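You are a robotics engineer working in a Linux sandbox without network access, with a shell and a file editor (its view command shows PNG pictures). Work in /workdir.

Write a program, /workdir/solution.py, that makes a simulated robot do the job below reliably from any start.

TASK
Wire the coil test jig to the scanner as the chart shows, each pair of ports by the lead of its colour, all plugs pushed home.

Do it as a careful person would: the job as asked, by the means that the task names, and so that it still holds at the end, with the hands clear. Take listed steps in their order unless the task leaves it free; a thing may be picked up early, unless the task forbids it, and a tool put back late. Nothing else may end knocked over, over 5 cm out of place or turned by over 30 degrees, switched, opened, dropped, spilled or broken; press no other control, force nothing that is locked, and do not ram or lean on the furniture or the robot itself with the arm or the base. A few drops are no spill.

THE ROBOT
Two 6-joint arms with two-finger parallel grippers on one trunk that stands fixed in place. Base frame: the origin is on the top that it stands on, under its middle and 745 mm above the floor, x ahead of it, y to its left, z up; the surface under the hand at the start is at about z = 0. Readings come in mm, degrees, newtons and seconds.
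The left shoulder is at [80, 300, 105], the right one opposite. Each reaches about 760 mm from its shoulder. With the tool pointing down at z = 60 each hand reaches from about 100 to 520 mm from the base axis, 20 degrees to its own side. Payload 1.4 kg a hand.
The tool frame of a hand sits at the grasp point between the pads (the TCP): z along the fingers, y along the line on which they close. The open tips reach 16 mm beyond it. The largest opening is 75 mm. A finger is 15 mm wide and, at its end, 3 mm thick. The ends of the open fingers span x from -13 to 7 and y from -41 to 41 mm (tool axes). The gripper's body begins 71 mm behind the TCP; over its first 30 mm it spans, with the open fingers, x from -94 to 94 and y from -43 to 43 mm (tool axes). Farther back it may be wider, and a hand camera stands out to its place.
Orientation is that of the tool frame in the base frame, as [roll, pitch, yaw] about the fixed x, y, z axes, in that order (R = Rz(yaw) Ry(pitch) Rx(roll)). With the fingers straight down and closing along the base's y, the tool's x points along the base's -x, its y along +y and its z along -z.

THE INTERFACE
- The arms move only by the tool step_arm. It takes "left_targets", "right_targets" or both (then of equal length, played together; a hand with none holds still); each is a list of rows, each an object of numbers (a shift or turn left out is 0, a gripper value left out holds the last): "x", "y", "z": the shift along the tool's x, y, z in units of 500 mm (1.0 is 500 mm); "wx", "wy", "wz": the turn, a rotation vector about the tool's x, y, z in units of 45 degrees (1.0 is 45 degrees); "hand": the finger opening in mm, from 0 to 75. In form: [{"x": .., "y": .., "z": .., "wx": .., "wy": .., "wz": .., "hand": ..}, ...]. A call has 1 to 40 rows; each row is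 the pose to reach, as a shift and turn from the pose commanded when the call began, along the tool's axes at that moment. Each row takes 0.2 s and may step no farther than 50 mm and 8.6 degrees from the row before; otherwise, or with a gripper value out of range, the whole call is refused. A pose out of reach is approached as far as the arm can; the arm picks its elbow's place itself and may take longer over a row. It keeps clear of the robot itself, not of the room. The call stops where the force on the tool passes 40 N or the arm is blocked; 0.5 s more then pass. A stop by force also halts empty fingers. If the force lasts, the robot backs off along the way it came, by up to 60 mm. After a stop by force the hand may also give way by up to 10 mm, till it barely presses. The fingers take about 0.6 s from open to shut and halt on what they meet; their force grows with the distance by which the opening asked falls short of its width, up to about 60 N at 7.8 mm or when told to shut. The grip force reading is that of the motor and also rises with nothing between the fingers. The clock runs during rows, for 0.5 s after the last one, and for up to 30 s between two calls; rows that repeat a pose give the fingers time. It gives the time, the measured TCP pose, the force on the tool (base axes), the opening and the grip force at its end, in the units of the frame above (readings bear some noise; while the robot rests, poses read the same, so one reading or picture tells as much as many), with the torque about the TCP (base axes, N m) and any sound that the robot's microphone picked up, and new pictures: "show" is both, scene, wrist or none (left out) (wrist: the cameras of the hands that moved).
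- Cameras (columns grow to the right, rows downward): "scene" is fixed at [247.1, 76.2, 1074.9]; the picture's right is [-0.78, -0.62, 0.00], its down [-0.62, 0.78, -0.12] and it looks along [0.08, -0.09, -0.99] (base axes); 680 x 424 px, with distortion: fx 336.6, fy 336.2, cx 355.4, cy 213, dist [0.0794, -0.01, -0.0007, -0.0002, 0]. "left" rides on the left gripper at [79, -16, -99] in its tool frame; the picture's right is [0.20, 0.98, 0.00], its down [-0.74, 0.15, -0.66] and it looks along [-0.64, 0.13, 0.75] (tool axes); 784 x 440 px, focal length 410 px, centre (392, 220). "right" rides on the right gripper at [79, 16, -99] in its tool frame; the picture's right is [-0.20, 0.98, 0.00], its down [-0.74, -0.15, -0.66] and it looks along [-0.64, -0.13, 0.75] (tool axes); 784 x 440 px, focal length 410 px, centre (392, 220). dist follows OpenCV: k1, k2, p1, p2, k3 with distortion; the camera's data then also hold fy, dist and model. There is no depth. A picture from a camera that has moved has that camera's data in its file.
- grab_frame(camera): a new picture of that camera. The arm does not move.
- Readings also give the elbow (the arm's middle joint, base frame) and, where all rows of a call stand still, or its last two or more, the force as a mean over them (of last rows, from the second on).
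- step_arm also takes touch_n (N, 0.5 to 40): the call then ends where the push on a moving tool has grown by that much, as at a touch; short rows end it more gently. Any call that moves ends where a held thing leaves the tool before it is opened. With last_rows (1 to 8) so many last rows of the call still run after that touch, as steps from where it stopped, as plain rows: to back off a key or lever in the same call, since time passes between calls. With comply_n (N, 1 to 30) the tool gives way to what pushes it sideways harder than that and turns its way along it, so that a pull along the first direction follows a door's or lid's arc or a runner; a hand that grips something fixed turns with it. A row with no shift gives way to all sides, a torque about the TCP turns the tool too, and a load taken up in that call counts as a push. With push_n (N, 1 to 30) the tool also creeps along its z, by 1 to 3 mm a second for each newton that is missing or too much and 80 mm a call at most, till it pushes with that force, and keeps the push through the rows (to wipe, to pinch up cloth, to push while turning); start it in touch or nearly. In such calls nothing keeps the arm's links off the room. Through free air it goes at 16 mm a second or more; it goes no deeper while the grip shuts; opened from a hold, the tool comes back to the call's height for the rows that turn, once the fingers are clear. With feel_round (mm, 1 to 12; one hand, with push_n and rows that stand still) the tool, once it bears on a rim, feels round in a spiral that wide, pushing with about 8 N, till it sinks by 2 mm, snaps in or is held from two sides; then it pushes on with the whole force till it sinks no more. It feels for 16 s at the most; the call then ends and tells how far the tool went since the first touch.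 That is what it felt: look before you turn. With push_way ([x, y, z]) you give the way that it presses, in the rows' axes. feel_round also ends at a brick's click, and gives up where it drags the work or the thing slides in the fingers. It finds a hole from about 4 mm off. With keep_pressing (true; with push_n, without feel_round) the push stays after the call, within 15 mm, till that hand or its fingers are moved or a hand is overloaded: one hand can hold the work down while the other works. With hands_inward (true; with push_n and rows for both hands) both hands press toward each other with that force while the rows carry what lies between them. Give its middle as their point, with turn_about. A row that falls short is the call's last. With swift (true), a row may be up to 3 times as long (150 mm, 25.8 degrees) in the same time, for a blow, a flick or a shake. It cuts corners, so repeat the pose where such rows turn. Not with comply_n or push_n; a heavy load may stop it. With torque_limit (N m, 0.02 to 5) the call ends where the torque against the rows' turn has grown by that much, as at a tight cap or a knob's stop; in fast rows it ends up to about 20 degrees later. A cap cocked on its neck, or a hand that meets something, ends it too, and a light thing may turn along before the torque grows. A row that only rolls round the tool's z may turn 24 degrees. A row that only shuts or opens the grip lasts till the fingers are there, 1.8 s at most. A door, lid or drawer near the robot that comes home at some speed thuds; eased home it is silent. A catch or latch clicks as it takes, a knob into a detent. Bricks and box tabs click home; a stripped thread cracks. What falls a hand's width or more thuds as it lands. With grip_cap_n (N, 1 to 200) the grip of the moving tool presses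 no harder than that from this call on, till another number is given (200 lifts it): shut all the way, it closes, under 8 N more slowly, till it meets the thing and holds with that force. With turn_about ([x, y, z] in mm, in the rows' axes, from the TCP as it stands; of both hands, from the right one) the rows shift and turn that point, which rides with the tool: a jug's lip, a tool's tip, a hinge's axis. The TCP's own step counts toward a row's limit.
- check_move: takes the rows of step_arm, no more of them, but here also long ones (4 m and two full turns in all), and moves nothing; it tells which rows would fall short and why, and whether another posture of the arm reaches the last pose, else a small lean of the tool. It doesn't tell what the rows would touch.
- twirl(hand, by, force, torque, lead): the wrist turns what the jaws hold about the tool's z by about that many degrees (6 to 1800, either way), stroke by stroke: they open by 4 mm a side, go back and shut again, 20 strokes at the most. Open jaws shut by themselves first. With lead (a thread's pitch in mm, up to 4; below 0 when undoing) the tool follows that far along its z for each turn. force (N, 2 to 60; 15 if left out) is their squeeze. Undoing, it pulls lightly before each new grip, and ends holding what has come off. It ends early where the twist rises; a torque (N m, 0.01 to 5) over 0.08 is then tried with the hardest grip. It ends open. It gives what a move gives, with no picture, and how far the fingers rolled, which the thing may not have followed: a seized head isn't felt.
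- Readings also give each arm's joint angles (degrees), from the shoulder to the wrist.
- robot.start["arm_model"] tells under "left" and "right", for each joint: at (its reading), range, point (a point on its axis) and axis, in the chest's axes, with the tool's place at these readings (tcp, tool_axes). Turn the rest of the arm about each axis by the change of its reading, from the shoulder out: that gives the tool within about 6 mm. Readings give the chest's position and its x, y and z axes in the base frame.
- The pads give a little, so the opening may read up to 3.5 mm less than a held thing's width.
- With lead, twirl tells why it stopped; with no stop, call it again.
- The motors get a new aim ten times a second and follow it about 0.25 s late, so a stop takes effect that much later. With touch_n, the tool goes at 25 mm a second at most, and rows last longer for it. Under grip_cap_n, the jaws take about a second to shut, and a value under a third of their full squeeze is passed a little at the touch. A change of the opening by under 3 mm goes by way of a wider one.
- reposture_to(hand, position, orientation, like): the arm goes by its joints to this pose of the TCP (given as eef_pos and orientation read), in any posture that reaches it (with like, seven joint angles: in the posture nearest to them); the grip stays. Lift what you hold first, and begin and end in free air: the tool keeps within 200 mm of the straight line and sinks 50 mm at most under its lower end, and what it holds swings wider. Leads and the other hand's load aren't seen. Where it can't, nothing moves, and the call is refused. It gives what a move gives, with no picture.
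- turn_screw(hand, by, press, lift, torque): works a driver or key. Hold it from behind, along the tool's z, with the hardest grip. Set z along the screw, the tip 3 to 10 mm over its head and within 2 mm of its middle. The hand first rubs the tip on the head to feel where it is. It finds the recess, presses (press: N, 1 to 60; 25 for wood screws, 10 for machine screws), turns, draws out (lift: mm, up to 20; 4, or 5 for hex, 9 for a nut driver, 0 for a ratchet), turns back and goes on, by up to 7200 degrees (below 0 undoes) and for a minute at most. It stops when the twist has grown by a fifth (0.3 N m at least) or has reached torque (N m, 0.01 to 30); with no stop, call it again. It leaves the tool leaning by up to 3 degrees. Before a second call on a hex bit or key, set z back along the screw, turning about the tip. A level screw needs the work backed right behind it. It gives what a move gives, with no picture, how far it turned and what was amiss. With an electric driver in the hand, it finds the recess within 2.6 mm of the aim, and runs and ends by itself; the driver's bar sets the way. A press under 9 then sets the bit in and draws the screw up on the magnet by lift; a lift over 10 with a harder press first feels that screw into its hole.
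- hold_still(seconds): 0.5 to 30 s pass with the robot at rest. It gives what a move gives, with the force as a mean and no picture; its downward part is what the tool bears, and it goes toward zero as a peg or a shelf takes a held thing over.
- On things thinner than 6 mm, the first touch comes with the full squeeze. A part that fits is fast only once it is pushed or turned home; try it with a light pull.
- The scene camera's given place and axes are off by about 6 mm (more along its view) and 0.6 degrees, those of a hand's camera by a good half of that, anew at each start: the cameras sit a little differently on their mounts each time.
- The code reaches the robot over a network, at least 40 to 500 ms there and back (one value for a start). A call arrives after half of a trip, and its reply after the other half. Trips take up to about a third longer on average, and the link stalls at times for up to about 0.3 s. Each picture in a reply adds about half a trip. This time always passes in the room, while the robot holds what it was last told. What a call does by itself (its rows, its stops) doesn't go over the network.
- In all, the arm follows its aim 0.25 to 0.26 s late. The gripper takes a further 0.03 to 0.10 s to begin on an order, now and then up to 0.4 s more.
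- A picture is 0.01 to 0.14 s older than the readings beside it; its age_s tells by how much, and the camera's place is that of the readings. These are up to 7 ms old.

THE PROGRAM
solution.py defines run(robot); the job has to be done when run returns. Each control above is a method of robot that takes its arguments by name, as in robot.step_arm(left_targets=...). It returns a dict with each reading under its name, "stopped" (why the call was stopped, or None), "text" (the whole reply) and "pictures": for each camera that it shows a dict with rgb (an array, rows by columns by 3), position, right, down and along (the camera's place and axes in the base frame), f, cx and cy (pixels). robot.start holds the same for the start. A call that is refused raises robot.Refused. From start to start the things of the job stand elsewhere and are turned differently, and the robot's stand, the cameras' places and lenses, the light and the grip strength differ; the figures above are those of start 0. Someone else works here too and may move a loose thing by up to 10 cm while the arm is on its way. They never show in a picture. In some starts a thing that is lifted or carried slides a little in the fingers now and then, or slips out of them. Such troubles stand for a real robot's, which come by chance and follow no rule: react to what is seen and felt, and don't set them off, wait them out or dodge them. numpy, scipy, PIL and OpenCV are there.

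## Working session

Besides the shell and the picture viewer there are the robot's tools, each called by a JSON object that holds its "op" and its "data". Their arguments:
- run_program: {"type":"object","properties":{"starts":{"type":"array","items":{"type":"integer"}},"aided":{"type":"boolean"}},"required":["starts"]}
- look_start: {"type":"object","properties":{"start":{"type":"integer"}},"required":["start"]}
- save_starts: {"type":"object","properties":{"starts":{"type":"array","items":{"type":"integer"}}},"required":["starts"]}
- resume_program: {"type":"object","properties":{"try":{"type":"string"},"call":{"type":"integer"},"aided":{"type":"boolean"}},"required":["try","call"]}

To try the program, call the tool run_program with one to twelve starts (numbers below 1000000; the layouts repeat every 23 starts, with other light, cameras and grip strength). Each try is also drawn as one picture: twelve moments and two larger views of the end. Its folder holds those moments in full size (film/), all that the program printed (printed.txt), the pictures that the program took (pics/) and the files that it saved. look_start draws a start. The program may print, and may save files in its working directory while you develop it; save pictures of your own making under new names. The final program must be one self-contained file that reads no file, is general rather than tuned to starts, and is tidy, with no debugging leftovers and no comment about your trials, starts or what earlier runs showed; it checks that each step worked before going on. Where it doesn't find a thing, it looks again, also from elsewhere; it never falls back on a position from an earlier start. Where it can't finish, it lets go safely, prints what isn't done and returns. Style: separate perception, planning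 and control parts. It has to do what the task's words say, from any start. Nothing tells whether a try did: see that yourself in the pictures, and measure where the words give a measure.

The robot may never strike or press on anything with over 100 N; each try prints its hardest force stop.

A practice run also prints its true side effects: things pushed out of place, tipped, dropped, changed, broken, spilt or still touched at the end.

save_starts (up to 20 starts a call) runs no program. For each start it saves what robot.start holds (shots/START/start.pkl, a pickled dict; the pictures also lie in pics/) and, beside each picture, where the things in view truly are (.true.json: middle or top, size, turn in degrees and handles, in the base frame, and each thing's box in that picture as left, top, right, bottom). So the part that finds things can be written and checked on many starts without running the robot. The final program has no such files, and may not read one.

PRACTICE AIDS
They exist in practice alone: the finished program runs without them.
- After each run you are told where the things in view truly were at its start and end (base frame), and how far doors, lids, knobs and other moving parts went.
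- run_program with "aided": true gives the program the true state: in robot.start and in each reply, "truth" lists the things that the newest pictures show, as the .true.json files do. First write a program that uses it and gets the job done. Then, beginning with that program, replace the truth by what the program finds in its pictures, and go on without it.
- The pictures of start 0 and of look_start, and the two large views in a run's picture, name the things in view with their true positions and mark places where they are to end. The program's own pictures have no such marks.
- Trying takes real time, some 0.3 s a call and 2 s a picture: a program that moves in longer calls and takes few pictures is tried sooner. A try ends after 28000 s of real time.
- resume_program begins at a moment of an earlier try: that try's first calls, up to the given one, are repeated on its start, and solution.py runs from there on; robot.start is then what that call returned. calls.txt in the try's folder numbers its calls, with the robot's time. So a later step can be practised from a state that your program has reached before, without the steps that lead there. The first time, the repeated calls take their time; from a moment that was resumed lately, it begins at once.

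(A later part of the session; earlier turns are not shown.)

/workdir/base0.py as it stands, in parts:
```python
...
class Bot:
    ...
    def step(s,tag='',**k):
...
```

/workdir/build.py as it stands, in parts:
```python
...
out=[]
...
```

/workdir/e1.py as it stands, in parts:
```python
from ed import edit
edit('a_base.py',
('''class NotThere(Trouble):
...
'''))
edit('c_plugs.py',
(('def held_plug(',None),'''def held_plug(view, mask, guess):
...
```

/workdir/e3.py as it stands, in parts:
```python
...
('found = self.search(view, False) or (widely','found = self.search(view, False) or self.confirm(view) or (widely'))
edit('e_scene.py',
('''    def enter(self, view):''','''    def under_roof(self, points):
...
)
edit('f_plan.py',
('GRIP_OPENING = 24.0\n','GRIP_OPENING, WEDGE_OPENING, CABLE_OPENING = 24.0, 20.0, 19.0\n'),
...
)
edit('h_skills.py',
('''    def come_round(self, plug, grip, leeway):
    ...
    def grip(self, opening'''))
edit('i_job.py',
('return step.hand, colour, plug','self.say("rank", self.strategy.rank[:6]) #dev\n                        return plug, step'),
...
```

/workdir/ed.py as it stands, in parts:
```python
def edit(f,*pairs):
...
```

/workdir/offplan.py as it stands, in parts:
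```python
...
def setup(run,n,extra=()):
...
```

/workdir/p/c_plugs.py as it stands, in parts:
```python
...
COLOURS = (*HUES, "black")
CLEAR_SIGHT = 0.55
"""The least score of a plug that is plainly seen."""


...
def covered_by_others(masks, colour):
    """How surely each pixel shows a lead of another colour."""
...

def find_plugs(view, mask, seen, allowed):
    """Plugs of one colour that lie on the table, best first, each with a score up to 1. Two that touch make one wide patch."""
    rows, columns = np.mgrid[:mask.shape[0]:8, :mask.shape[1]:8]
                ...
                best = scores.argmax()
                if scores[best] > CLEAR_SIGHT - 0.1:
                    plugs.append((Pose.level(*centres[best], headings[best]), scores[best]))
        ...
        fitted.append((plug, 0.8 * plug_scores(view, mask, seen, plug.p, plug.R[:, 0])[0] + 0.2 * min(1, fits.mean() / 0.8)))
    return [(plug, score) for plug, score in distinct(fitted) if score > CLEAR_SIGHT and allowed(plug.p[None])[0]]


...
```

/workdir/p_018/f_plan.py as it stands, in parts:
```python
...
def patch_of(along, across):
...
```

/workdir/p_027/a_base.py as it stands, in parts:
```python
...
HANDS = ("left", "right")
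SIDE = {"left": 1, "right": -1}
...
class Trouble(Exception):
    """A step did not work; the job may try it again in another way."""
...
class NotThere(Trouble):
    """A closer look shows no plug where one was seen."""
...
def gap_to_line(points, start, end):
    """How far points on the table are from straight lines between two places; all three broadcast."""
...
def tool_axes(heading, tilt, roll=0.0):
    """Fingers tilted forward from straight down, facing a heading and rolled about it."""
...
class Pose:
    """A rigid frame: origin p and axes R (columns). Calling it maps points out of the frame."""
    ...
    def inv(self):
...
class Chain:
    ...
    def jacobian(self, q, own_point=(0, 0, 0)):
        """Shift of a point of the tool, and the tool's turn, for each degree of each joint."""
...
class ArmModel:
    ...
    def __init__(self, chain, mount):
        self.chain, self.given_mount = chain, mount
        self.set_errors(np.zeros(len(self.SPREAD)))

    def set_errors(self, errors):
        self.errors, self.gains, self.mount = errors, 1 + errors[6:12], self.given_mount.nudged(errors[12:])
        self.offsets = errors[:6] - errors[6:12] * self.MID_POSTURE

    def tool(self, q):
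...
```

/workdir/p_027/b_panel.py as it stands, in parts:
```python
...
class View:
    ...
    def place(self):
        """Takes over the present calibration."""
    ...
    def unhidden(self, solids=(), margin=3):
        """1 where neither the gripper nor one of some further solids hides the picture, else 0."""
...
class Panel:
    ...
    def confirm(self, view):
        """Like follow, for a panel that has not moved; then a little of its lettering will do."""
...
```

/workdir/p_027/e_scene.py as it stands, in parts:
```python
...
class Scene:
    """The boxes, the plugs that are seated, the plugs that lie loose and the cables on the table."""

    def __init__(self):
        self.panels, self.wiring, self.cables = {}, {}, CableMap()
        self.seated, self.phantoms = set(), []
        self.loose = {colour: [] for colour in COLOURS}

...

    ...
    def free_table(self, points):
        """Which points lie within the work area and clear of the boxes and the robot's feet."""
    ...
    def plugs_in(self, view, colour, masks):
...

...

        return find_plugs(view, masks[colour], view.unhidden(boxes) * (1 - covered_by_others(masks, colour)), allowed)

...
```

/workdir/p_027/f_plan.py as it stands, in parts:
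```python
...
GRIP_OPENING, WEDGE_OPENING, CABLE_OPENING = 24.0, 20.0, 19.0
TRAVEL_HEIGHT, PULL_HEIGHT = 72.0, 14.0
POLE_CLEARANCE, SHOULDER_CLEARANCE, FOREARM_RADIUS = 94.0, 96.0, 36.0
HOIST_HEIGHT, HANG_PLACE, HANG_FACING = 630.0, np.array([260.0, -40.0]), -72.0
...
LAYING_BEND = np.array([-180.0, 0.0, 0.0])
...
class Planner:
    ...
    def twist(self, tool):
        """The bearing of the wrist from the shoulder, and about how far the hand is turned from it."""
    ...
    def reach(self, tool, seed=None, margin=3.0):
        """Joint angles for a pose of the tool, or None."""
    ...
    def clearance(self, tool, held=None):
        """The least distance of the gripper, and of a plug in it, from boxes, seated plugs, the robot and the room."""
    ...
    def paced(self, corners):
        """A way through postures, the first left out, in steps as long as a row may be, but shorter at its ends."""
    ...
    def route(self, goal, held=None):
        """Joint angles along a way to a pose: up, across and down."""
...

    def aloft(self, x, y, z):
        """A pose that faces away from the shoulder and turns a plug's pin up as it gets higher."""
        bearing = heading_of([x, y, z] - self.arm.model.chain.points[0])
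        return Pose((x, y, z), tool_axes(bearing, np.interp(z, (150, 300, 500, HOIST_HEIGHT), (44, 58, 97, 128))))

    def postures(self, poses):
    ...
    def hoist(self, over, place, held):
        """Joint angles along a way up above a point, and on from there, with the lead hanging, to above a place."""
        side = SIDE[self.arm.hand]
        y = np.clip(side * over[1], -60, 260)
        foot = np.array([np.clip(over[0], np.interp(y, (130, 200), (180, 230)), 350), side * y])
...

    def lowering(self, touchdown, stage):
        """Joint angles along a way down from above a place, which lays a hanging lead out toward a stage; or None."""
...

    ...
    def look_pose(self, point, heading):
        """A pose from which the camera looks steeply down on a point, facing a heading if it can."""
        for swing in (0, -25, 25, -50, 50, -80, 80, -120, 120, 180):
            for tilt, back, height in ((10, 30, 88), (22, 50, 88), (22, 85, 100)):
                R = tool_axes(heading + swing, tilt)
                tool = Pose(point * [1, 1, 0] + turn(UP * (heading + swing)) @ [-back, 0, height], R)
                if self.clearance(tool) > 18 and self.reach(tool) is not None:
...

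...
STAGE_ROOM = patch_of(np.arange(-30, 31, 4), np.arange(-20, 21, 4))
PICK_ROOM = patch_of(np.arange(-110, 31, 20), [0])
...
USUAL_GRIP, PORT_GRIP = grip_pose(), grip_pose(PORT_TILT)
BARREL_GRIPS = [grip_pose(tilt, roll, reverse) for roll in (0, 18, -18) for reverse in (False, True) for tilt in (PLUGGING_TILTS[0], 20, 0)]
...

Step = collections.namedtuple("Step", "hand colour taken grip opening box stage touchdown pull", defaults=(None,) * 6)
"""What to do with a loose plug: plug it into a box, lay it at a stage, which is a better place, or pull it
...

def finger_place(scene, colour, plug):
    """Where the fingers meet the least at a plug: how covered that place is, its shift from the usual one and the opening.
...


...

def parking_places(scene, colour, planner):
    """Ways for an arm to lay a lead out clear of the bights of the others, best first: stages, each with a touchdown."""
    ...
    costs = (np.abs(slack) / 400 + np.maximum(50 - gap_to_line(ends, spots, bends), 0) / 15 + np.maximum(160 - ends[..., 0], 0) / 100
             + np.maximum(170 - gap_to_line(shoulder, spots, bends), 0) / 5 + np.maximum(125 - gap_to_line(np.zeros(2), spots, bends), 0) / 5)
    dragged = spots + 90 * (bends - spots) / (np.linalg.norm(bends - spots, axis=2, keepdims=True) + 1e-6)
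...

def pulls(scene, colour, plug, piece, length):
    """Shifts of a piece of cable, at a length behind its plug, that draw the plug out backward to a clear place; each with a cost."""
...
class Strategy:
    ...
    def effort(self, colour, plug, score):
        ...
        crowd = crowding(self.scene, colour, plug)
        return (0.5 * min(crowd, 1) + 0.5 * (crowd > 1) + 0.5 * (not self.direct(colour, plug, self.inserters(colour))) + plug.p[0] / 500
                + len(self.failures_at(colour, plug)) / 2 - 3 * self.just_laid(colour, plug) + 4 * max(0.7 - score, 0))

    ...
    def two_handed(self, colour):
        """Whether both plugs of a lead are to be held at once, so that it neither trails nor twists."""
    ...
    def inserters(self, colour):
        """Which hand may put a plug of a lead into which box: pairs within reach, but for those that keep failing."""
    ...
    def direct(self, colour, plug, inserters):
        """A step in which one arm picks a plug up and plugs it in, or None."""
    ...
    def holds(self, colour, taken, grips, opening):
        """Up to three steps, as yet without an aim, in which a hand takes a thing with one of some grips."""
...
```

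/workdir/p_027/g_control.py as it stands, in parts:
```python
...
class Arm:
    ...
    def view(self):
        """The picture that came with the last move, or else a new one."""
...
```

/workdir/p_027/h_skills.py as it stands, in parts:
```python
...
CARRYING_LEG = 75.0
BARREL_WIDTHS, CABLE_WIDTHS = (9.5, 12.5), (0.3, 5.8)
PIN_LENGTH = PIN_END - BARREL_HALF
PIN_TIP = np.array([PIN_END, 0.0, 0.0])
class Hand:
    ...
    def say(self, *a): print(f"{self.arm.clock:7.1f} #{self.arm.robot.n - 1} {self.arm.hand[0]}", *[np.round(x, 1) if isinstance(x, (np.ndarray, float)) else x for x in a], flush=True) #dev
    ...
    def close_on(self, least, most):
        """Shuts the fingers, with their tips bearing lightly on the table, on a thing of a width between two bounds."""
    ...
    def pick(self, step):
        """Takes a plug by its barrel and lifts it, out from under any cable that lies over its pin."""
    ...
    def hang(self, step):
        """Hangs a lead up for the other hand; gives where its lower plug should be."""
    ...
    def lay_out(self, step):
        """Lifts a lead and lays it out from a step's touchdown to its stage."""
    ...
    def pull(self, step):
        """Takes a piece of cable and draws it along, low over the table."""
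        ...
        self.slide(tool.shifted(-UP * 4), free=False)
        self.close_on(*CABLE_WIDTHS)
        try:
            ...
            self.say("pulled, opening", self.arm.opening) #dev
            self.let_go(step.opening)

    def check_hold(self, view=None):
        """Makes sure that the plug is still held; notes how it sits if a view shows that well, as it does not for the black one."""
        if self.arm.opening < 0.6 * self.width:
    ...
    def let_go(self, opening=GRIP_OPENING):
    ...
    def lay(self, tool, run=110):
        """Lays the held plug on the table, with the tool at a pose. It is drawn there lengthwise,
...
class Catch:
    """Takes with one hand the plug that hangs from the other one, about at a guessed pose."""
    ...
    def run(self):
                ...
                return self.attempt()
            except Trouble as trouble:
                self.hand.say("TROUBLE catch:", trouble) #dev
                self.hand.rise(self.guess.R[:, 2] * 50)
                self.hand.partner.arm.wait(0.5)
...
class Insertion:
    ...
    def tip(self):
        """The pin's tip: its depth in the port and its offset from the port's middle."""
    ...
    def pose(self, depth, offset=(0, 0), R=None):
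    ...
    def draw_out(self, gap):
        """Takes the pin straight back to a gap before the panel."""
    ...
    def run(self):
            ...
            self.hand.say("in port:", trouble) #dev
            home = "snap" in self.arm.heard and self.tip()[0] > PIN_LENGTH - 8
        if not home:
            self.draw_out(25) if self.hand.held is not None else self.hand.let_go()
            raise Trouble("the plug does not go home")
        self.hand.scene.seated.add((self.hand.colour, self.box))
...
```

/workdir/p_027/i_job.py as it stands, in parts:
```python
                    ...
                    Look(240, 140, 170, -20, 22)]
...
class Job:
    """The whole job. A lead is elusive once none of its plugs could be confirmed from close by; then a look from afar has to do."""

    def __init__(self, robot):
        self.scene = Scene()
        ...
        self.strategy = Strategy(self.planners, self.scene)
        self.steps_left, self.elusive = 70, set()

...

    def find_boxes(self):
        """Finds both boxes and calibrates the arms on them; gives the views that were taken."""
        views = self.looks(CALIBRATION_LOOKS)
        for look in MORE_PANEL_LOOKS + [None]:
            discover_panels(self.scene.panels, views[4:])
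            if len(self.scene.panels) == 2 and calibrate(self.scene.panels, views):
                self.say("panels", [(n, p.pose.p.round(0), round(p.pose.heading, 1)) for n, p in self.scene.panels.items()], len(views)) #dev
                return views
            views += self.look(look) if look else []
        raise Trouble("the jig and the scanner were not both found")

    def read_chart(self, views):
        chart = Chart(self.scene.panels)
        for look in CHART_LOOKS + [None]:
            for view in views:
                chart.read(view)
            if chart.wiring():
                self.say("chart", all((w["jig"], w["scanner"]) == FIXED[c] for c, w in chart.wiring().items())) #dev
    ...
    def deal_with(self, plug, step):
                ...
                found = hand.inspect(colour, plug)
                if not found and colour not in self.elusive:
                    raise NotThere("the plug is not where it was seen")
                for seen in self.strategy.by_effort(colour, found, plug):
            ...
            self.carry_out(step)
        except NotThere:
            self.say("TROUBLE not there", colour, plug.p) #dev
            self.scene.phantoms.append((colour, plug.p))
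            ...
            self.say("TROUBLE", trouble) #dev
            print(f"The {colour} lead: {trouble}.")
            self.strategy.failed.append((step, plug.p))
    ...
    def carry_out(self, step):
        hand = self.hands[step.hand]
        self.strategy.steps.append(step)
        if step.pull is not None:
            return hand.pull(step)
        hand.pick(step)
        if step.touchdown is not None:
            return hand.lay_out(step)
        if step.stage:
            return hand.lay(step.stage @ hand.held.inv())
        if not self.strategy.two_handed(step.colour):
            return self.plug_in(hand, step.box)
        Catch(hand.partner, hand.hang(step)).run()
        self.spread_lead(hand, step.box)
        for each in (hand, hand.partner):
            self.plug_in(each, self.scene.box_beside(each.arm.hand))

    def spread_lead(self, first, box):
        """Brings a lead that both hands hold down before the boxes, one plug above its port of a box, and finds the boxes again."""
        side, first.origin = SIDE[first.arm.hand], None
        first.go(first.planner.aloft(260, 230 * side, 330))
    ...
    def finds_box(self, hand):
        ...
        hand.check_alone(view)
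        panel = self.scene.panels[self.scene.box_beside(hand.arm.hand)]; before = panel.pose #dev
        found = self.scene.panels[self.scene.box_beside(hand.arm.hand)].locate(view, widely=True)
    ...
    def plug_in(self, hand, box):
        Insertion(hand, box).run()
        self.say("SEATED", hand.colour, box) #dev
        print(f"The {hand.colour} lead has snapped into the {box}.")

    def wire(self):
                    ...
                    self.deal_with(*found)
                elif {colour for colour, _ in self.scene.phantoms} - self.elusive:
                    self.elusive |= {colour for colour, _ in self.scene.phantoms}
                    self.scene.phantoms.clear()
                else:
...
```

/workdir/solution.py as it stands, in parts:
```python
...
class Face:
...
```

```bash
cd /workdir; export OMP_NUM_THREADS=1; python - <<'E'
from ed import edit
edit('c_plugs.py',
 ('CLEAR_SIGHT = 0.55\n"""The least score of a plug that is plainly seen."""\n','CLEAR_SIGHT, FAINT_SIGHT = 0.55, 0.42\n"""The least scores of a plug that is plainly seen, and of one that is just made out."""\n'),
 ('def find_plugs(view, mask, seen, allowed):','def find_plugs(view, mask, seen, allowed, least):'),
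 ('each with a score up to 1. Two','each with a score from some least to 1. Two'),
 ('scores[best] > CLEAR_SIGHT - 0.1','scores[best] > least - 0.1'),
 ('if score > CLEAR_SIGHT and allowed','if score > least and allowed'))
edit('e_scene.py',
 ('    """The boxes, the plugs that are seated, the plugs that lie loose and the cables on the table."""',
  '''    """The boxes, the plugs that are seated, the plugs that lie loose and the cables on the table.
    Phantoms are plugs that a close look did not confirm. Leniency grows while no plug is found:
    at 1 faint sightings count, and at 2 they need no confirming."""'''),
 ('self.seated, self.phantoms = set(), []','self.seated, self.phantoms, self.leniency = set(), [], 0'),
 ('''        return find_plugs(view, masks[colour], view.unhidden(boxes) * (1 - covered_by_others(masks, colour)), allowed)''',
  '''        seen = view.unhidden(boxes) * (1 - covered_by_others(masks, colour))
        return find_plugs(view, masks[colour], seen, allowed, FAINT_SIGHT if self.leniency else CLEAR_SIGHT)'''))
edit('f_plan.py',
 ('''    def aloft(self, x, y, z):''','''    def off_shoulder(self, point):
        """A point, moved out from the arm's upright axis as far as it takes to keep the wrist from crossing that axis."""
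        outward = (point - self.arm.model.chain.points[0]) * [1, 1, 0]
        return point + outward * max(NEAREST_REACH / np.linalg.norm(outward) - 1, 0)

    def aloft(self, x, y, z):'''),
 ('return Pose((x, y, z), tool_axes(bearing, np.interp','return Pose(self.off_shoulder(np.array([x, y, z])), tool_axes(bearing, np.interp'),
 ('POLE_CLEARANCE, SHOULDER_CLEARANCE, FOREARM_RADIUS = 94.0, 96.0, 36.0','POLE_CLEARANCE, SHOULDER_CLEARANCE, FOREARM_RADIUS, NEAREST_REACH = 94.0, 96.0, 36.0, 212.0'),
 ('np.maximum(170 - gap_to_line(shoulder, spots, bends), 0) / 5','np.maximum(NEAREST_REACH - 15 - gap_to_line(shoulder, spots, bends), 0) / 10'),
 ('''        for swing in (0, -25, 25, -50, 50, -80, 80, -120, 120, 180):
''','''        for spot, swing in itertools.product((point, self.off_shoulder(point)), (0, -25, 25, -50, 50, -80, 80, -120, 120, 180)):
'''),
 ('tool = Pose(point * [1, 1, 0] + turn','tool = Pose(spot * [1, 1, 0] + turn'),
 ('''        return (0.5 * min(crowd, 1) + 0.5 * (crowd > 1) + 0.5 * (not self.direct(colour, plug, self.inserters(colour))) + plug.p[0] / 500
''','''        awkward = 0 if self.direct(colour, plug, self.inserters(colour)) else 0.5 if self.holds(colour, plug, BARREL_GRIPS, GRIP_OPENING) else 1.3
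        return (0.5 * min(crowd, 1) + 0.5 * (crowd > 1) + awkward + plug.p[0] / 500
'''))
edit('h_skills.py',
 ('BARREL_WIDTHS, CABLE_WIDTHS = (9.5, 12.5), (0.3, 5.8)','BARREL_WIDTHS, CABLE_WIDTHS = (9.5, 12.5), (0.3, 5.8)\n"""What the opening reads on them. On a cable at the very tips it may read even less."""'),
 ('self.close_on(*CABLE_WIDTHS)','self.close_on(-np.inf, CABLE_WIDTHS[1])'),
 ('''            self.let_go(step.opening)
''','''            self.let_go(step.opening)
        if self.width < CABLE_WIDTHS[0]:
            raise Trouble("the fingers may have missed the cable")
'''))
edit('i_job.py',
 ('''    """The whole job. A lead is elusive once none of its plugs could be confirmed from close by; then a look from afar has to do."""

''','''    """The whole job: both hands, what they know and what they do next."""

'''),
 ('self.steps_left, self.elusive = 70, set()','self.steps_left = 70'),
 ('if not found and colour not in self.elusive:','if not found and self.scene.leniency < 2:'),
 ('''                elif {colour for colour, _ in self.scene.phantoms} - self.elusive:
                    self.elusive |= {colour for colour, _ in self.scene.phantoms}
''','''                elif self.scene.leniency < 2:
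                    self.scene.leniency += 1
                    self.say("LENIENT", self.scene.leniency) #dev
'''),
 ('''        self.say("SEATED", hand.colour, box) #dev
''','''        self.scene.leniency = 0
        self.say("SEATED", hand.colour, box) #dev
'''))
E
python build.py && python lint.py && python offpark.py 026_start0:0 026_start1:0 026_start12:0 026_start19:0 025_start3:0 025_start8:0 2>&1 | cut -c1-120; N=3 python offplan.py 027_start23:5 027_start42:9 2>&1 | cut -c1-200; python - <<'E'
from offplan import *
sc,S,V=setup('027_start23',5)
for h in HANDS:
  pl=S.planners[h]; pl.arm.q=pl.reach(Pose((280,SIDE[h]*200,100),tool_axes(0,44)))
  bad=[(x,y) for x in range(100,440,30) for y in range(-420,440,40) if sc.free_table(np.array([[x,y,6.]]))[0] and SIDE[h]*y>-60 and pl.look_pose(np.array([x,y,6.]),90) is None]
  print(h,'no look',bad)
  bad=[]
  for x in range(60,460,40):
    for y in range(-400,420,40):
      try: pl.hoist(np.array([x,y,0.]),HANG_PLACE*[1,SIDE[h]],Pose())
      except Trouble as t: bad.append((x,y))
  print(h,'no hoist',bad)
E
```

```text
2320 lines
unknown attrs {'reposture_to', 'Refused', 'hold_still', 'grab_frame', 'step_arm'}
unused []
== 026_start0:0 1.1s ['red', 'yel'] {'red': 0, 'ora': 0, 'yel': 0, 'gre': 0, 'blu': 3, 'pur': 2, 'bla': 0} [('gre', 376,
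    red [312. -83.] 82 r  stage 310,180,15  op 24.0 [ 160. -120.    0.] 0.3s
    yellow [ 361. -175.] 91 r  stage 310,220,29  op 24.0 [ 160. -120.    0.] 0.3s
== 026_start1:0 1.1s ['red', 'yel', 'gre'] {'red': 2, 'ora': 1, 'yel': 1, 'gre': 0, 'blu': 0, 'pur': 1, 'bla': 2} [('bla
    yellow [ 373. -218.] 109 r  stage 205,160,75  op 24.0 [130. 160.   0.] 0.5s
    red [255. -87.] 93 r  stage 160,160,89  op 24.0 [260. 200.   0.] 0.3s
    green [358. -19.] -108 l   pull 372,16 by -4,89 op 19.0 None 0.1s
== 026_start12:0 1.1s ['red', 'yel', 'blu'] {'red': 2, 'ora': 0, 'yel': 1, 'gre': 0, 'blu': 0, 'pur': 0, 'bla': 6} [('bl
    blue [221. 164.] -66 r  stage 300,80,-75  op 24.0 None 0.2s
    yellow [373. -79.] 56 r  stage 160,120,89  op 24.0 [ 300. -280.    0.] 0.3s
    red [349. 111.] 82 r  stage 340,-300,-45  op 24.0 [160.  80.   0.] 0.3s
== 026_start19:0 1.1s ['yel', 'blu', 'gre'] {'red': 0, 'ora': 0, 'yel': 0, 'gre': 1, 'blu': 4, 'pur': 0, 'bla': 0} [('or
    yellow [ 359. -124.] 106 r  stage 175,80,89  op 24.0 [130.  40.   0.] 0.3s
    green [351.  56.] -56 l  stage 190,-140,-75  op 24.0 [ 130. -200.    0.] 0.3s
    blue [232.  25.] -122 l   pull 270,69 by 58,68 op 19.0 None 0.1s
== 025_start3:0 1.1s ['yel', 'blu', 'gre', 'pur'] {'red': 1, 'ora': 1, 'yel': 2, 'gre': 1, 'blu': 4, 'pur': 1, 'bla': 3}
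    purple [302. 100.] -73 l  stage 160,-100,-105  op 24.0 [300. 320.   0.] 0.3s
    green [339.  26.] -90 l  stage 340,280,45  op 24.0 [300. 360.   0.] 0.3s
    yellow [ 368. -145.] 65 r  stage 130,100,89  op 24.0 [130.  40.   0.] 0.5s
    blue [225.  -4.] -79 l  stage 160,-180,-105  op 24.0 [300. 320.   0.] 0.3s
== 025_start8:0 1.1s ['red', 'yel', 'gre'] {'red': 2, 'ora': 3, 'yel': 0, 'gre': 2, 'blu': 0, 'pur': 2, 'bla': 0} [('bla
    red [ 287. -147.] 113 r  stage 235,200,45  op 24.0 [300. 160.   0.] 0.4s
    yellow [ 328. -262.] 112 r  stage 280,-80,75  op 24.0 None 0.2s
    green [331. -24.] -77 l  stage 175,20,-119  op 24.0 [300. 360.   0.] 0.3s
== 027_start23:5 0.7s [[], {'red': 0, 'yel': 1, 'gre': 1, 'blu': 4}, [('red', 161, 0, 0.8), ('yel', 275, 0, 1.0), ('gre', 337, 0, 1.1), ('yel', 129, 0, 1.1), ('blu', 179, 0, 1.8), ('blu', 208, 0, 1.8)
    red [ 161. -221.] -87 crowd 0.05 l  stage 260,80,-75  op 24.0
    yellow [276. 254.] 18 crowd 0.29 l jig   op 24.0
    green [337. 299.] 32 crowd 0.14 l jig   op 24.0
== 027_start42:9 0.2s [[], {'yel': 5}, [('yel', 138, 0, 3.0), ('yel', 400, 0, 4.5)]]
    yellow [ 138. -223.] -94 crowd 0.11 l   pull 154,-168 by 33,115 op 19.0
    yellow [ 400. -136.] 35 crowd 1.58 r   pull 345,-156 by -139,-53 op 19.0
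left no look [(130, 380), (130, 420), (160, 420)]
left no hoist [(60, 80), (60, 120), (100, 80), (100, 120), (140, 80), (140, 120), (180, 80), (180, 120)]
right no look []
right no hoist []
```

```bash
cd /workdir; export OMP_NUM_THREADS=1; python - <<'E'
from ed import edit
edit('f_plan.py',
 (('        y = np.clip(side * over[1], -60, 260)','    def lowering'),'''        y, heights = np.clip(side * over[1], -60, 260), (200, 300, 400, 480, 560, HOIST_HEIGHT)
        for nearest in (180, 220, 260):
            foot = np.array([np.clip(over[0], nearest, 350), side * y])
            top = np.array([min(foot[0], 300), side * min(y, 220)])
            poses = [self.aloft(*point, z) for point, z in zip(np.linspace(foot, top, len(heights)), heights)]
            corners = self.postures(poses + [self.aloft(*point, HOIST_HEIGHT) for point in np.linspace(top, place[:2], 4)[1:]])
            if corners:
                return self.route(poses[0], held) + self.paced(corners[:len(heights)]), corners[len(heights):]
        raise Trouble("the lead cannot be hoisted")

'''))
E
python - <<'E'
from offplan import *
for run in ('027_start23','027_start35'):
 sc,S,V=setup(run,5)
 for h in HANDS:
  pl=S.planners[h]; pl.arm.q=pl.reach(Pose((280,SIDE[h]*200,100),tool_axes(0,44))); ch=pl.arm.model.chain
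  def sv(q):
    J=ch.jacobian(q); J[3:]*=3; return np.linalg.svd(J)[1][-1]
  bad=[]; lo=[]; 
  for x in range(60,460,80):
    for y in range(-400,420,40):
      try:
        a,b=pl.hoist(np.array([x,y,0.]),HANG_PLACE*[1,SIDE[h]],Pose()); lo.append((round(min(map(sv,a+b)),2),round(min(pl.clearance(pl.arm.model.tool(q)) for q in a)),x,y))
      except Trouble as t: bad.append((x,y))
  print(h,'no hoist',bad,sorted(lo)[:3],sorted(lo,key=lambda t:t[1])[:2])
E
```

```text
left no hoist [] [(np.float64(0.35), 0, 220, 280), (np.float64(0.35), 0, 220, 320), (np.float64(0.35), 0, 220, 360)] [(np.float64(0.35), 0, 220, 280), (np.float64(0.35), 0, 220, 320)]
right no hoist [] [(np.float64(0.39), 0, 220, -400), (np.float64(0.39), 0, 220, -360), (np.float64(0.39), 0, 220, -320)] [(np.float64(0.39), 0, 220, -400), (np.float64(0.39), 0, 220, -360)]
left no hoist [] [(np.float64(0.38), 0, 220, 280), (np.float64(0.38), 0, 220, 320), (np.float64(0.38), 0, 220, 360)] [(np.float64(0.38), 0, 220, 280), (np.float64(0.38), 0, 220, 320)]
right no hoist [] [(np.float64(0.34), 0, 220, -400), (np.float64(0.34), 0, 220, -360), (np.float64(0.34), 0, 220, -320)] [(np.float64(0.34), 0, 220, -400), (np.float64(0.34), 0, 220, -360)]
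```

```bash
cd /workdir; export OMP_NUM_THREADS=1; python - <<'E'
from ed import edit
edit('a_base.py',
 ('''        self.chain, self.given_mount = chain, mount
        self.set_errors(np.zeros(len(self.SPREAD)))
''','''        self.chain, self.given_mount = chain, mount
        self.forget()

    def forget(self):
        self.set_errors(np.zeros(len(self.SPREAD)))
'''))
edit('h_skills.py',
 ('home = "snap" in self.arm.heard and self.tip()[0] > PIN_LENGTH - 8','home = "snap" in self.arm.heard and (self.hand.held is None or self.tip()[0] > PIN_LENGTH - 8)'),
 ('''            self.draw_out(25) if self.hand.held is not None else self.hand.let_go()
''','''            if self.hand.held:
                self.draw_out(25)
            else:
                self.hand.let_go()
'''),
 ('''        except Trouble as trouble:
            self.hand.say("in port:", trouble) #dev
''','''        except Trouble as trouble:
            print(f"At the port: {trouble}.")
'''),
 ('''                self.hand.say("TROUBLE catch:", trouble) #dev
''','''                print(f"At the catch: {trouble}.")
'''))
edit('i_job.py',
 (('    def find_boxes(self):','    def read_chart'),'''    def find_boxes(self):
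        """Finds both boxes and calibrates the arms on them; gives the views that were taken.
        It begins anew if the views do not fit together, as when a box is moved in between."""
        for _ in range(3):
            self.scene.panels.clear()
            for arm in self.arms:
                arm.model.forget()
            views = self.looks(CALIBRATION_LOOKS)
            for look in MORE_PANEL_LOOKS + [None]:
                discover_panels(self.scene.panels, views[4:])
                if len(self.scene.panels) == 2 and calibrate(self.scene.panels, views):
                    self.say("panels", [(n, p.pose.p.round(0), round(p.pose.heading, 1)) for n, p in self.scene.panels.items()], len(views)) #dev
                    return views
                views += self.look(look) if look else []
        raise Trouble("the jig and the scanner were not both found")

'''),
 ('''        self.strategy.steps.append(step)
        if step.pull is not None:
            return hand.pull(step)
        hand.pick(step)
        if step.touchdown is not None:
            return hand.lay_out(step)
        if step.stage:
            return hand.lay(step.stage @ hand.held.inv())
        if not self.strategy.two_handed(step.colour):
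            return self.plug_in(hand, step.box)
        Catch(hand.partner, hand.hang(step)).run()
        self.spread_lead(hand, step.box)
        for each in (hand, hand.partner):
            self.plug_in(each, self.scene.box_beside(each.arm.hand))
''','''        self.strategy.steps.append(step)
        print(f"The {step.hand} hand takes the {step.colour} lead {step.purpose}.")
        if step.pull is not None:
            hand.pull(step)
            return
        hand.pick(step)
        if step.touchdown is not None:
            hand.lay_out(step)
        elif step.stage:
            hand.lay(step.stage @ hand.held.inv())
        elif self.strategy.two_handed(step.colour):
            Catch(hand.partner, hand.hang(step)).run()
            self.spread_lead(hand, step.box)
            for each in (hand, hand.partner):
                self.plug_in(each, self.scene.box_beside(each.arm.hand))
        else:
            self.plug_in(hand, step.box)
'''),
 ('''            print(f"The {colour} lead: {trouble}.")''','''            print(f"That did not work: {trouble}.")'''),
 ('''        except NotThere:
''','''        except NotThere as trouble:
            print(f"At a closer look: {trouble}.")
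'''),
 ('NotThere("the plug is not where it was seen")','NotThere(f"no {colour} plug is where one was seen")'))
edit('f_plan.py',
 (('Step = collections.namedtuple(','def finger_place'),'''class Step(collections.namedtuple("Step", "hand colour taken grip opening box stage touchdown pull", defaults=(None,) * 4)):
    """What to do with a loose plug: plug it into a box, lay it at a stage, which is a better place, or pull it
    along by its cable. With a touchdown, the whole lead is lifted and laid out from there to the stage.
    Taken is the pose of the plug or of the piece of cable, and grip the tool's pose on that."""

    @property
    def purpose(self):
        if self.box:
            return "to plug it in"
        if self.stage:
            return "to lay a plug down better" if self.touchdown is None else "to put it aside"
        return "to draw a plug out"


'''))
E
python build.py; python lint.py; awk 'length>140' solution.py | wc -l; awk 'length>150' solution.py;  grep -n '#' solution.py | grep -v '# ---' ; sed -n '/^# The job/,$p' solution.py
```

```text
2345 lines
unknown attrs {'hold_still', 'step_arm', 'Refused', 'reposture_to', 'grab_frame'}
unused []
19
    poses = [pose for pose in poses if abs(planner.twist(pose @ USUAL_GRIP)[1]) < 80 and pose(LAYING_BEND)[0] > 100 and abs(pose(LAYING_BEND)[1]) < 390]
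    poses = [pose for pose in poses if SIDE[planner.arm.hand] * min(pose.p, pose(LAYING_BEND), key=lambda p: p[0])[1] > -150 or pose(LAYING_BEND)[0] > 190]
             + np.maximum(NEAREST_REACH - 15 - gap_to_line(shoulder, spots, bends), 0) / 10 + np.maximum(125 - gap_to_line(np.zeros(2), spots, bends), 0) / 5)
        return any(step.colour == colour and step.stage and step.touchdown is None and np.linalg.norm(step.stage.p - plug.p) < 60 for step in self.steps[-1:])
20:# A plug, along its axis from the middle of the barrel toward the pin.
25:# A front panel. Its frame lies in the middle port, with x into the box and z up.
32:# The gripper, in its tool frame. The toe is the corner of the fingertip that the camera sees.
59:# Geometry
240:# Perception: views
326:# Perception: the two front panels and the calibration of the arms
573:# Perception: plugs and cables
762:# Perception: the chart
832:# Perception: what is known of the table
1015:# Planning
1454:# Control: the arms
1635:# Control: what one arm does with a plug
2108:# The job
# The job
# ---------------------------------------------------------------------------------------------

Look = collections.namedtuple("Look", "x y z heading tilt roll opening", defaults=(0, 0))
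"""A pose of the left hand; the right hand takes its mirror image."""

REST = Look(280, 300, 155, -90, 5, opening=75)
CALIBRATION_LOOKS = [REST, Look(230, 200, 150, -60, 0, opening=75), Look(250, 200, 150, 0, 0), Look(290, 160, 190, 0, 35),
                     Look(280, 170, 170, -12, 24), Look(300, 300, 190, -35, 35), Look(320, 140, 160, 20, 35), Look(320, 190, 170, 0, 35, -25)]
PANEL_LOOK = CALIBRATION_LOOKS[3]
MORE_PANEL_LOOKS = [Look(290, 160, 190, -15, 35), Look(260, 150, 170, 10, 24), Look(270, 220, 180, -28, 28), Look(270, 260, 180, 10, 28),
                    Look(240, 140, 170, -20, 22)]
CHART_LOOKS = [Look(330, 170, 280, -15, 60), Look(320, 170, 255, 0, 52), Look(290, 160, 200, -20, 36), Look(330, 170, 240, 18, 48),
               Look(300, 200, 230, -38, 45)]
SURVEY_LOOKS = [Look(280, 235, 158, -90, 0), REST]
OUTER_LOOKS = [Look(260, 310, 155, 70, -5, opening=75), Look(260, 310, 155, 70, -5)]
TABLE_LOOKS = [Look(310, 345, 150, -60, 0), OUTER_LOOKS[0], Look(330, 160, 140, -90, 0, opening=75), Look(200, 160, 140, -90, 0, opening=75),
               Look(250, 200, 150, 0, 0), Look(200, 130, 150, -20, 0, opening=75), Look(300, 300, 150, 20, 0, opening=75)]
REVIEW_LOOKS = [(120, 51, 95, 5), (120, -51, 95, 5), (130, 0, 110, 10), (120, 85, 95, 5), (120, -85, 95, 5)]
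"""Poses before a panel: how far back, aside and up, and the tilt."""


class Job:
    """The whole job: both hands, what they know and what they do next."""

    def __init__(self, robot):
        self.scene = Scene()
        self.arms = [Arm(robot, hand) for hand in HANDS]
        left, right = [Hand(arm, self.scene) for arm in self.arms]
        left.partner, right.partner = right, left
        self.hands = {"left": left, "right": right}
        self.planners = {name: hand.planner for name, hand in self.hands.items()}
        self.strategy = Strategy(self.planners, self.scene)
        self.steps_left = 70

    def aims_for(self, look, planner):
        arm, side = planner.arm, SIDE[planner.arm.hand]
        goal = planner.lowered(Pose((look.x, side * look.y, look.z), tool_axes(side * look.heading, look.tilt, side * look.roll)))
        if np.linalg.norm(arm.tool.p - goal.p) > 12 or np.linalg.norm(turn_vector(goal.R.T @ arm.tool.R)) > 6:
            with contextlib.suppress(Trouble):
                return arm.aims_for(planner.route(goal))
        return [arm.q + arm.lead(np.zeros(6))] * 3

    def look(self, look):
        """Brings both hands to a look and gives their views."""
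        for _ in range(3):
            with contextlib.suppress(FellShort):
                play({planner.arm: self.aims_for(look, planner) for planner in self.planners.values()}, look.opening, look=True)
                break
        return [arm.view() for arm in self.arms]

    def looks(self, looks):
        return [view for look in looks for view in self.look(look)]

    def find_boxes(self):
        """Finds both boxes and calibrates the arms on them; gives the views that were taken.
        It begins anew if the views do not fit together, as when a box is moved in between."""
        for _ in range(3):
            self.scene.panels.clear()
            for arm in self.arms:
                arm.model.forget()
            views = self.looks(CALIBRATION_LOOKS)
            for look in MORE_PANEL_LOOKS + [None]:
                discover_panels(self.scene.panels, views[4:])
                if len(self.scene.panels) == 2 and calibrate(self.scene.panels, views):
                    return views
                views += self.look(look) if look else []
        raise Trouble("the jig and the scanner were not both found")

    def read_chart(self, views):
        chart = Chart(self.scene.panels)
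        for look in CHART_LOOKS + [None]:
            for view in views:
                chart.read(view)
            if chart.wiring():
                return chart.wiring()
            views = self.look(look) if look else []
        raise Trouble("the chart could not be read")

    def prepare(self):
        for arm in self.arms:
            arm.take_up()
        self.scene.wiring = self.read_chart(self.find_boxes()[6:])
        self.scene.survey(self.looks(OUTER_LOOKS))

    def next_plug(self):
        """Looks over the table, from further places while plugs are missing, for a plug that something can be done with."""
        self.scene.survey(self.looks(SURVEY_LOOKS))
        for count, look in enumerate(TABLE_LOOKS + [None]):
            if not look or not any(count < 1 or len(self.scene.open_ends(colour)) == 1 for colour in self.scene.missing()):
                for colour, plug in self.strategy.ranked_plugs():
                    step = self.strategy.plan(colour, plug)
                    if step:
                        return plug, step
            if look:
                self.scene.survey(self.look(look), afresh=False)
        return None

    def deal_with(self, plug, step):
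        """Has a hand look closely at a plug and plans anew, then plugs it in or brings it to a better place."""
        colour = step.colour
        try:
            for looked in (False, True):
                hand = self.hands[step.hand]
                found = hand.inspect(colour, plug)
                if not found and self.scene.leniency < 2:
                    raise NotThere(f"no {colour} plug is where one was seen")
                for seen in self.strategy.by_effort(colour, found, plug):
                    better = self.strategy.plan(colour, seen)
                    if better:
                        plug, step = seen, better
                        break
                if step.hand == hand.arm.hand or looked:
                    break
                hand.make_way(plug)
            self.carry_out(step)
        except NotThere as trouble:
            print(f"At a closer look: {trouble}.")
            self.scene.phantoms.append((colour, plug.p))
        except Trouble as trouble:
            print(f"That did not work: {trouble}.")
            self.strategy.failed.append((step, plug.p))
            self.strategy.uncaught += [colour] * isinstance(trouble, NotCaught)
            self.recover()

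    def recover(self):
        """Empties the hands after a step that failed, and finds the boxes again, which may have been shifted."""
        for hand in self.hands.values():
            hand.put_back()
        for arm, view in zip(self.arms, self.look(PANEL_LOOK)):
            self.scene.panels[self.scene.box_beside(arm.hand)].locate(view, widely=True)

    def carry_out(self, step):
        hand = self.hands[step.hand]
        self.strategy.steps.append(step)
        print(f"The {step.hand} hand takes the {step.colour} lead {step.purpose}.")
        if step.pull is not None:
            hand.pull(step)
            return
        hand.pick(step)
        if step.touchdown is not None:
            hand.lay_out(step)
        elif step.stage:
            hand.lay(step.stage @ hand.held.inv())
        elif self.strategy.two_handed(step.colour):
            Catch(hand.partner, hand.hang(step)).run()
            self.spread_lead(hand, step.box)
            for each in (hand, hand.partner):
                self.plug_in(each, self.scene.box_beside(each.arm.hand))
        else:
            self.plug_in(hand, step.box)

    def spread_lead(self, first, box):
        """Brings a lead that both hands hold down before the boxes, one plug above its port of a box, and finds the boxes again."""
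        side, first.origin = SIDE[first.arm.hand], None
        first.go(first.planner.aloft(260, 230 * side, 330))
        across = max(side * self.scene.home(first.colour, box).p[1], -50)
        for x, tilt in ((305, 35), (255, 22)):
            go_together({hand: hand.planner.lowered(Pose((x, side * (across - aside), 180), tool_axes(0, tilt)))
                         for hand, aside in ((first, 0), (first.partner, 300))})
            if all([self.finds_box(hand) for hand in self.hands.values()]):
                break

    def finds_box(self, hand):
        """Checks what a hand holds; tells whether its camera shows the box on its side."""
        view = hand.arm.view()
        hand.check_hold()
        hand.check_alone(view)
        found = self.scene.panels[self.scene.box_beside(hand.arm.hand)].locate(view, widely=True)
        return found

    def plug_in(self, hand, box):
        Insertion(hand, box).run()
        self.scene.leniency = 0
        print(f"The {hand.colour} lead has snapped into the {box}.")

    def wire(self):
        """Deals with one loose plug after another, until all are in or nothing more can be done."""
        while self.scene.undone() and self.steps_left:
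            self.steps_left -= 1
            try:
                found = self.next_plug()
                if found:
                    self.deal_with(*found)
                elif self.scene.leniency < 2:
                    self.scene.leniency += 1
                    self.scene.phantoms.clear()
                else:
                    break
            except Trouble as trouble:
                print(f"On the way: {trouble}.")
                self.recover()

    def review(self, hand):
        """Looks at the plugs in the box beside a hand; gives the ends that have come out again."""
        box = self.scene.box_beside(hand.arm.hand)
        panel, unsure, out = self.scene.panels[box], {colour for colour, end in self.scene.seated if end == box}, set()
        for back, aside, height, tilt in REVIEW_LOOKS:
            with contextlib.suppress(Trouble):
                if unsure:
                    hand.go(hand.planner.lowered(panel.pose @ Pose((-back, aside, height), tool_axes(0, tilt))), 0, look=True)
                    view = hand.arm.view()
                    filled, empty = self.scene.ports_seen(view, box) if panel.locate(view, widely=True) else (set(), set())
                    out |= unsure & empty
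                    unsure -= filled | empty
        for colour in unsure:
            print(f"The {colour} plug snapped into the {box}, but is hidden from view there.")
        return {(colour, box) for colour in out}

    def carry_through(self):
        self.prepare()
        for _ in range(3):
            self.wire()
            out = set().union(*map(self.review, self.hands.values()))
            self.scene.seated -= out
            if not out:
                break

    def finish(self):
        """Leaves the hands empty and clear of the work, and tells what is not done."""
        for hand in self.hands.values():
            hand.put_back()
        with contextlib.suppress(Trouble):
            self.look(REST)
        for colour, box in self.scene.undone():
            print(f"Not done: the {colour} lead is not plugged into the {box}.")
        if not self.scene.undone():
            print("All leads are plugged in as the chart shows.")


def run(robot):
    job = Job(robot)
    try:
        job.carry_through()
    except Trouble as trouble:
        print(f"Stopped: {trouble}.")
    finally:
        job.finish()
```

```bash
cd /workdir; export OMP_NUM_THREADS=1; python - <<'E'
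from ed import edit
edit('i_job.py',
 (('        panel = self.scene.panels[self.scene.box_beside(hand.arm.hand)]; before','    def plug_in'),'''        return self.scene.panels[self.scene.box_beside(hand.arm.hand)].locate(view, widely=True)

'''),
 ('''        for count, look in enumerate(TABLE_LOOKS + [None]):
''','''        for count, look in enumerate(TABLE_LOOKS + [None]):
            wanted = [colour for colour in self.scene.missing() if count == 0 or len(self.scene.open_ends(colour)) == 1]
'''),
 ('if not look or not any(count < 1 or len(self.scene.open_ends(colour)) == 1 for colour in self.scene.missing()):','if not (look and wanted):'),
 ('''    def aims_for(self, look, planner):
''','''    def aims_for(self, look, planner):
        """Aims that take an arm to a look; it stays where it is if it is there or has no way there."""
'''),
 ('''    def carry_through(self):
''','''    def carry_through(self):
        """Wires the boxes and looks the result over; a plug that has come out is put in again."""
'''))
edit('f_plan.py',
 (('def parking_places(','def pulls('),'''def parking_stages(scene, colour, planner):
    """Places clear of the other leads' bights to which an arm can draw a plug from a bend, away from the other arm's foot."""
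    def suits(pose):
        bend = pose(LAYING_BEND)
        rearmost = min(pose.p, bend, key=lambda point: point[0])
        off_foot = SIDE[planner.arm.hand] * rearmost[1] > -150 or bend[0] > 190
        return off_foot and bend[0] > 100 and abs(bend[1]) < 390 and abs(planner.twist(pose @ USUAL_GRIP)[1]) < 80

    grid = itertools.product(range(130, 341, 15), range(-300, 301, 20), [BARREL_RADIUS], range(-120, 121, 15))
    poses = list(filter(suits, itertools.starmap(Pose.level, grid)))
    shut_in = scene.in_other_bights(colour, np.array([pose(PICK_ROOM) for pose in poses])).any(axis=1)
    return list(itertools.compress(poses, ~shut_in))


def parking_places(scene, colour, planner):
    """Ways for an arm to lay a lead out clear of the bights of the others, best first: stages, each with a touchdown."""
    poses = parking_stages(scene, colour, planner)
    spots = patch_of((130, 160, 190, 220, 260, 300), range(-360, 361, 40))
    spots = spots[~scene.in_other_bights(colour, spots + [30, 0, 0])]
    spots = np.array([spot for spot in spots if planner.reach(planner.aloft(*spot[:2], 470)) is not None])
    ends, bends = (np.array([pose(point) for pose in poses])[:, None] for point in ([0, 0, 0], LAYING_BEND))
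    lengths = np.linalg.norm(bends - spots, axis=2)
    dragged = spots + 90 * (bends - spots) / (lengths[..., None] + 1e-6)
    nearness = lambda point, room: np.maximum(room - gap_to_line(point, spots, bends), 0)
    costs = np.abs(260 - lengths) / 400 + 0.4 * scene.in_other_bights(colour, dragged + [30, 0, 0])
    costs += nearness(ends, 50) / 15 + np.maximum(160 - ends[..., 0], 0) / 100
    costs += nearness(planner.arm.model.chain.points[0], NEAREST_REACH - 15) / 10 + nearness(np.zeros(2), 125) / 5
    for plug in (plug.p for other, found in scene.loose.items() for plug, _ in found if other != colour):
        costs += np.maximum(nearness(plug, 40), 40 - gap_to_line(plug, bends, ends)) / 100
    totals = costs.min(axis=1) + 20 * scene.cables.cover(np.array([pose(STAGE_ROOM) for pose in poses]), but=colour)
    return [(poses[k], spots[costs[k].argmin()]) for k in np.argsort(totals)]


'''),
 ('''        return any(step.colour == colour and step.stage and step.touchdown is None and np.linalg.norm(step.stage.p - plug.p) < 60 for step in self.steps[-1:])''',
  '''        """Whether the last step has laid this plug down to be picked up again."""
        laid = [step.stage for step in self.steps[-1:] if step.colour == colour and step.stage and step.touchdown is None]
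        return any(np.linalg.norm(stage.p - plug.p) < 60 for stage in laid)'''))
E
python offpark.py 026_start0:0 026_start1:0 026_start12:0 2>&1 | cut -c1-120; python build.py; python lint.py; awk 'length>138' solution.py; cp -r p p_028; cp solution.py final_028.py
```

```text
== 026_start0:0 1.0s ['red', 'yel'] {'red': 0, 'ora': 0, 'yel': 0, 'gre': 0, 'blu': 3, 'pur': 2, 'bla': 0} [('gre', 376,
    red [312. -83.] 82 r  stage 310,180,15  op 24.0 [ 160. -120.    0.] 0.3s
    yellow [ 361. -175.] 91 r  stage 310,220,29  op 24.0 [ 160. -120.    0.] 0.3s
== 026_start1:0 1.1s ['red', 'yel', 'gre'] {'red': 2, 'ora': 1, 'yel': 1, 'gre': 0, 'blu': 0, 'pur': 1, 'bla': 2} [('bla
    yellow [ 373. -218.] 109 r  stage 205,160,75  op 24.0 [130. 160.   0.] 0.4s
    red [255. -87.] 93 r  stage 160,160,89  op 24.0 [260. 200.   0.] 0.3s
    green [358. -19.] -108 l   pull 372,16 by -4,89 op 19.0 None 0.1s
== 026_start12:0 1.2s ['red', 'yel', 'blu'] {'red': 2, 'ora': 0, 'yel': 1, 'gre': 0, 'blu': 0, 'pur': 0, 'bla': 6} [('bl
    blue [221. 164.] -66 r  stage 300,80,-75  op 24.0 None 0.2s
    yellow [373. -79.] 56 r  stage 160,120,89  op 24.0 [ 300. -280.    0.] 0.3s
    red [349. 111.] 82 r  stage 340,-300,-45  op 24.0 [160.  80.   0.] 0.3s
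2361 lines
unknown attrs {'hold_still', 'Refused', 'grab_frame', 'step_arm', 'reposture_to'}
unused []
        found = [(view, panel, panel.follow(view, panel.vote_shift(view, panel.pose, reach))) for view in views for panel in panels.values()]
    """Plugs of one colour that lie on the table, best first, each with a score from some least to 1. Two that touch make one wide patch."""
                beside = np.roll(lines, -side * round(2.5 * height), axis=2) & ~np.roll(lines, -side * round(0.9 * height), axis=2) & (seen > 0.5)
        sizes = [max(np.linalg.norm(b.p - a.p) / 38, np.linalg.norm(turn_vector(a.R.T @ b.R)) / 7.4, 1e-6) for a, b in zip(tools, tools[1:])]
        return Pose(self.off_shoulder(np.array([x, y, z])), tool_axes(bearing, np.interp(z, (150, 300, 500, HOIST_HEIGHT), (44, 58, 97, 128))))
BARREL_GRIPS = [grip_pose(tilt, roll, reverse) for roll in (0, 18, -18) for reverse in (False, True) for tilt in (PLUGGING_TILTS[0], 20, 0)]
CABLE_GRIPS = [grip_pose(tilt, 0, reverse).shifted(UP * (BARREL_RADIUS - CABLE_RADIUS)) for tilt in (0, 20, 38) for reverse in (False, True)]
    costs += 2 * np.any([scene.in_bight(other, places) for other, _ in scene.seated if other != colour] + [places[..., 2] < 0], axis=(0, 2))
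        awkward = 0 if self.direct(colour, plug, self.inserters(colour)) else 0.5 if self.holds(colour, plug, BARREL_GRIPS, GRIP_OPENING) else 1.3
        return [plug for plug, _ in sorted(found, key=lambda item: self.effort(colour, *item) + np.linalg.norm(item[0].p - expected.p) / 200)]
        plugs = [(self.effort(colour, *item) + reluctance[colour], colour, item[0]) for colour in reluctance for item in self.scene.loose[colour]]
                if all(self.planners[step.hand].fits((piece @ step.grip).shifted(shift * share + UP * PULL_HEIGHT), 8.0) for share in (1, 0.5)):
        first, second = (self.by_cable, self.by_barrel) if crowding(self.scene, colour, plug) + lessons > 1 else (self.by_barrel, self.by_cable)
        camera = Pose(picture["position"], Rotation.from_matrix(np.transpose([picture["right"], picture["down"], picture["along"]])).as_matrix())
            scatter = (self.SCATTER * np.where(motion * self.going < 0, 1.4, 1) + np.maximum(1.5 * self.SCATTER - np.abs(motion), 0)) * moving
                     Look(280, 170, 170, -12, 24), Look(300, 300, 190, -35, 35), Look(320, 140, 160, 20, 35), Look(320, 190, 170, 0, 35, -25)]
TABLE_LOOKS = [Look(310, 345, 150, -60, 0), OUTER_LOOKS[0], Look(330, 160, 140, -90, 0, opening=75), Look(200, 160, 140, -90, 0, opening=75),
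```

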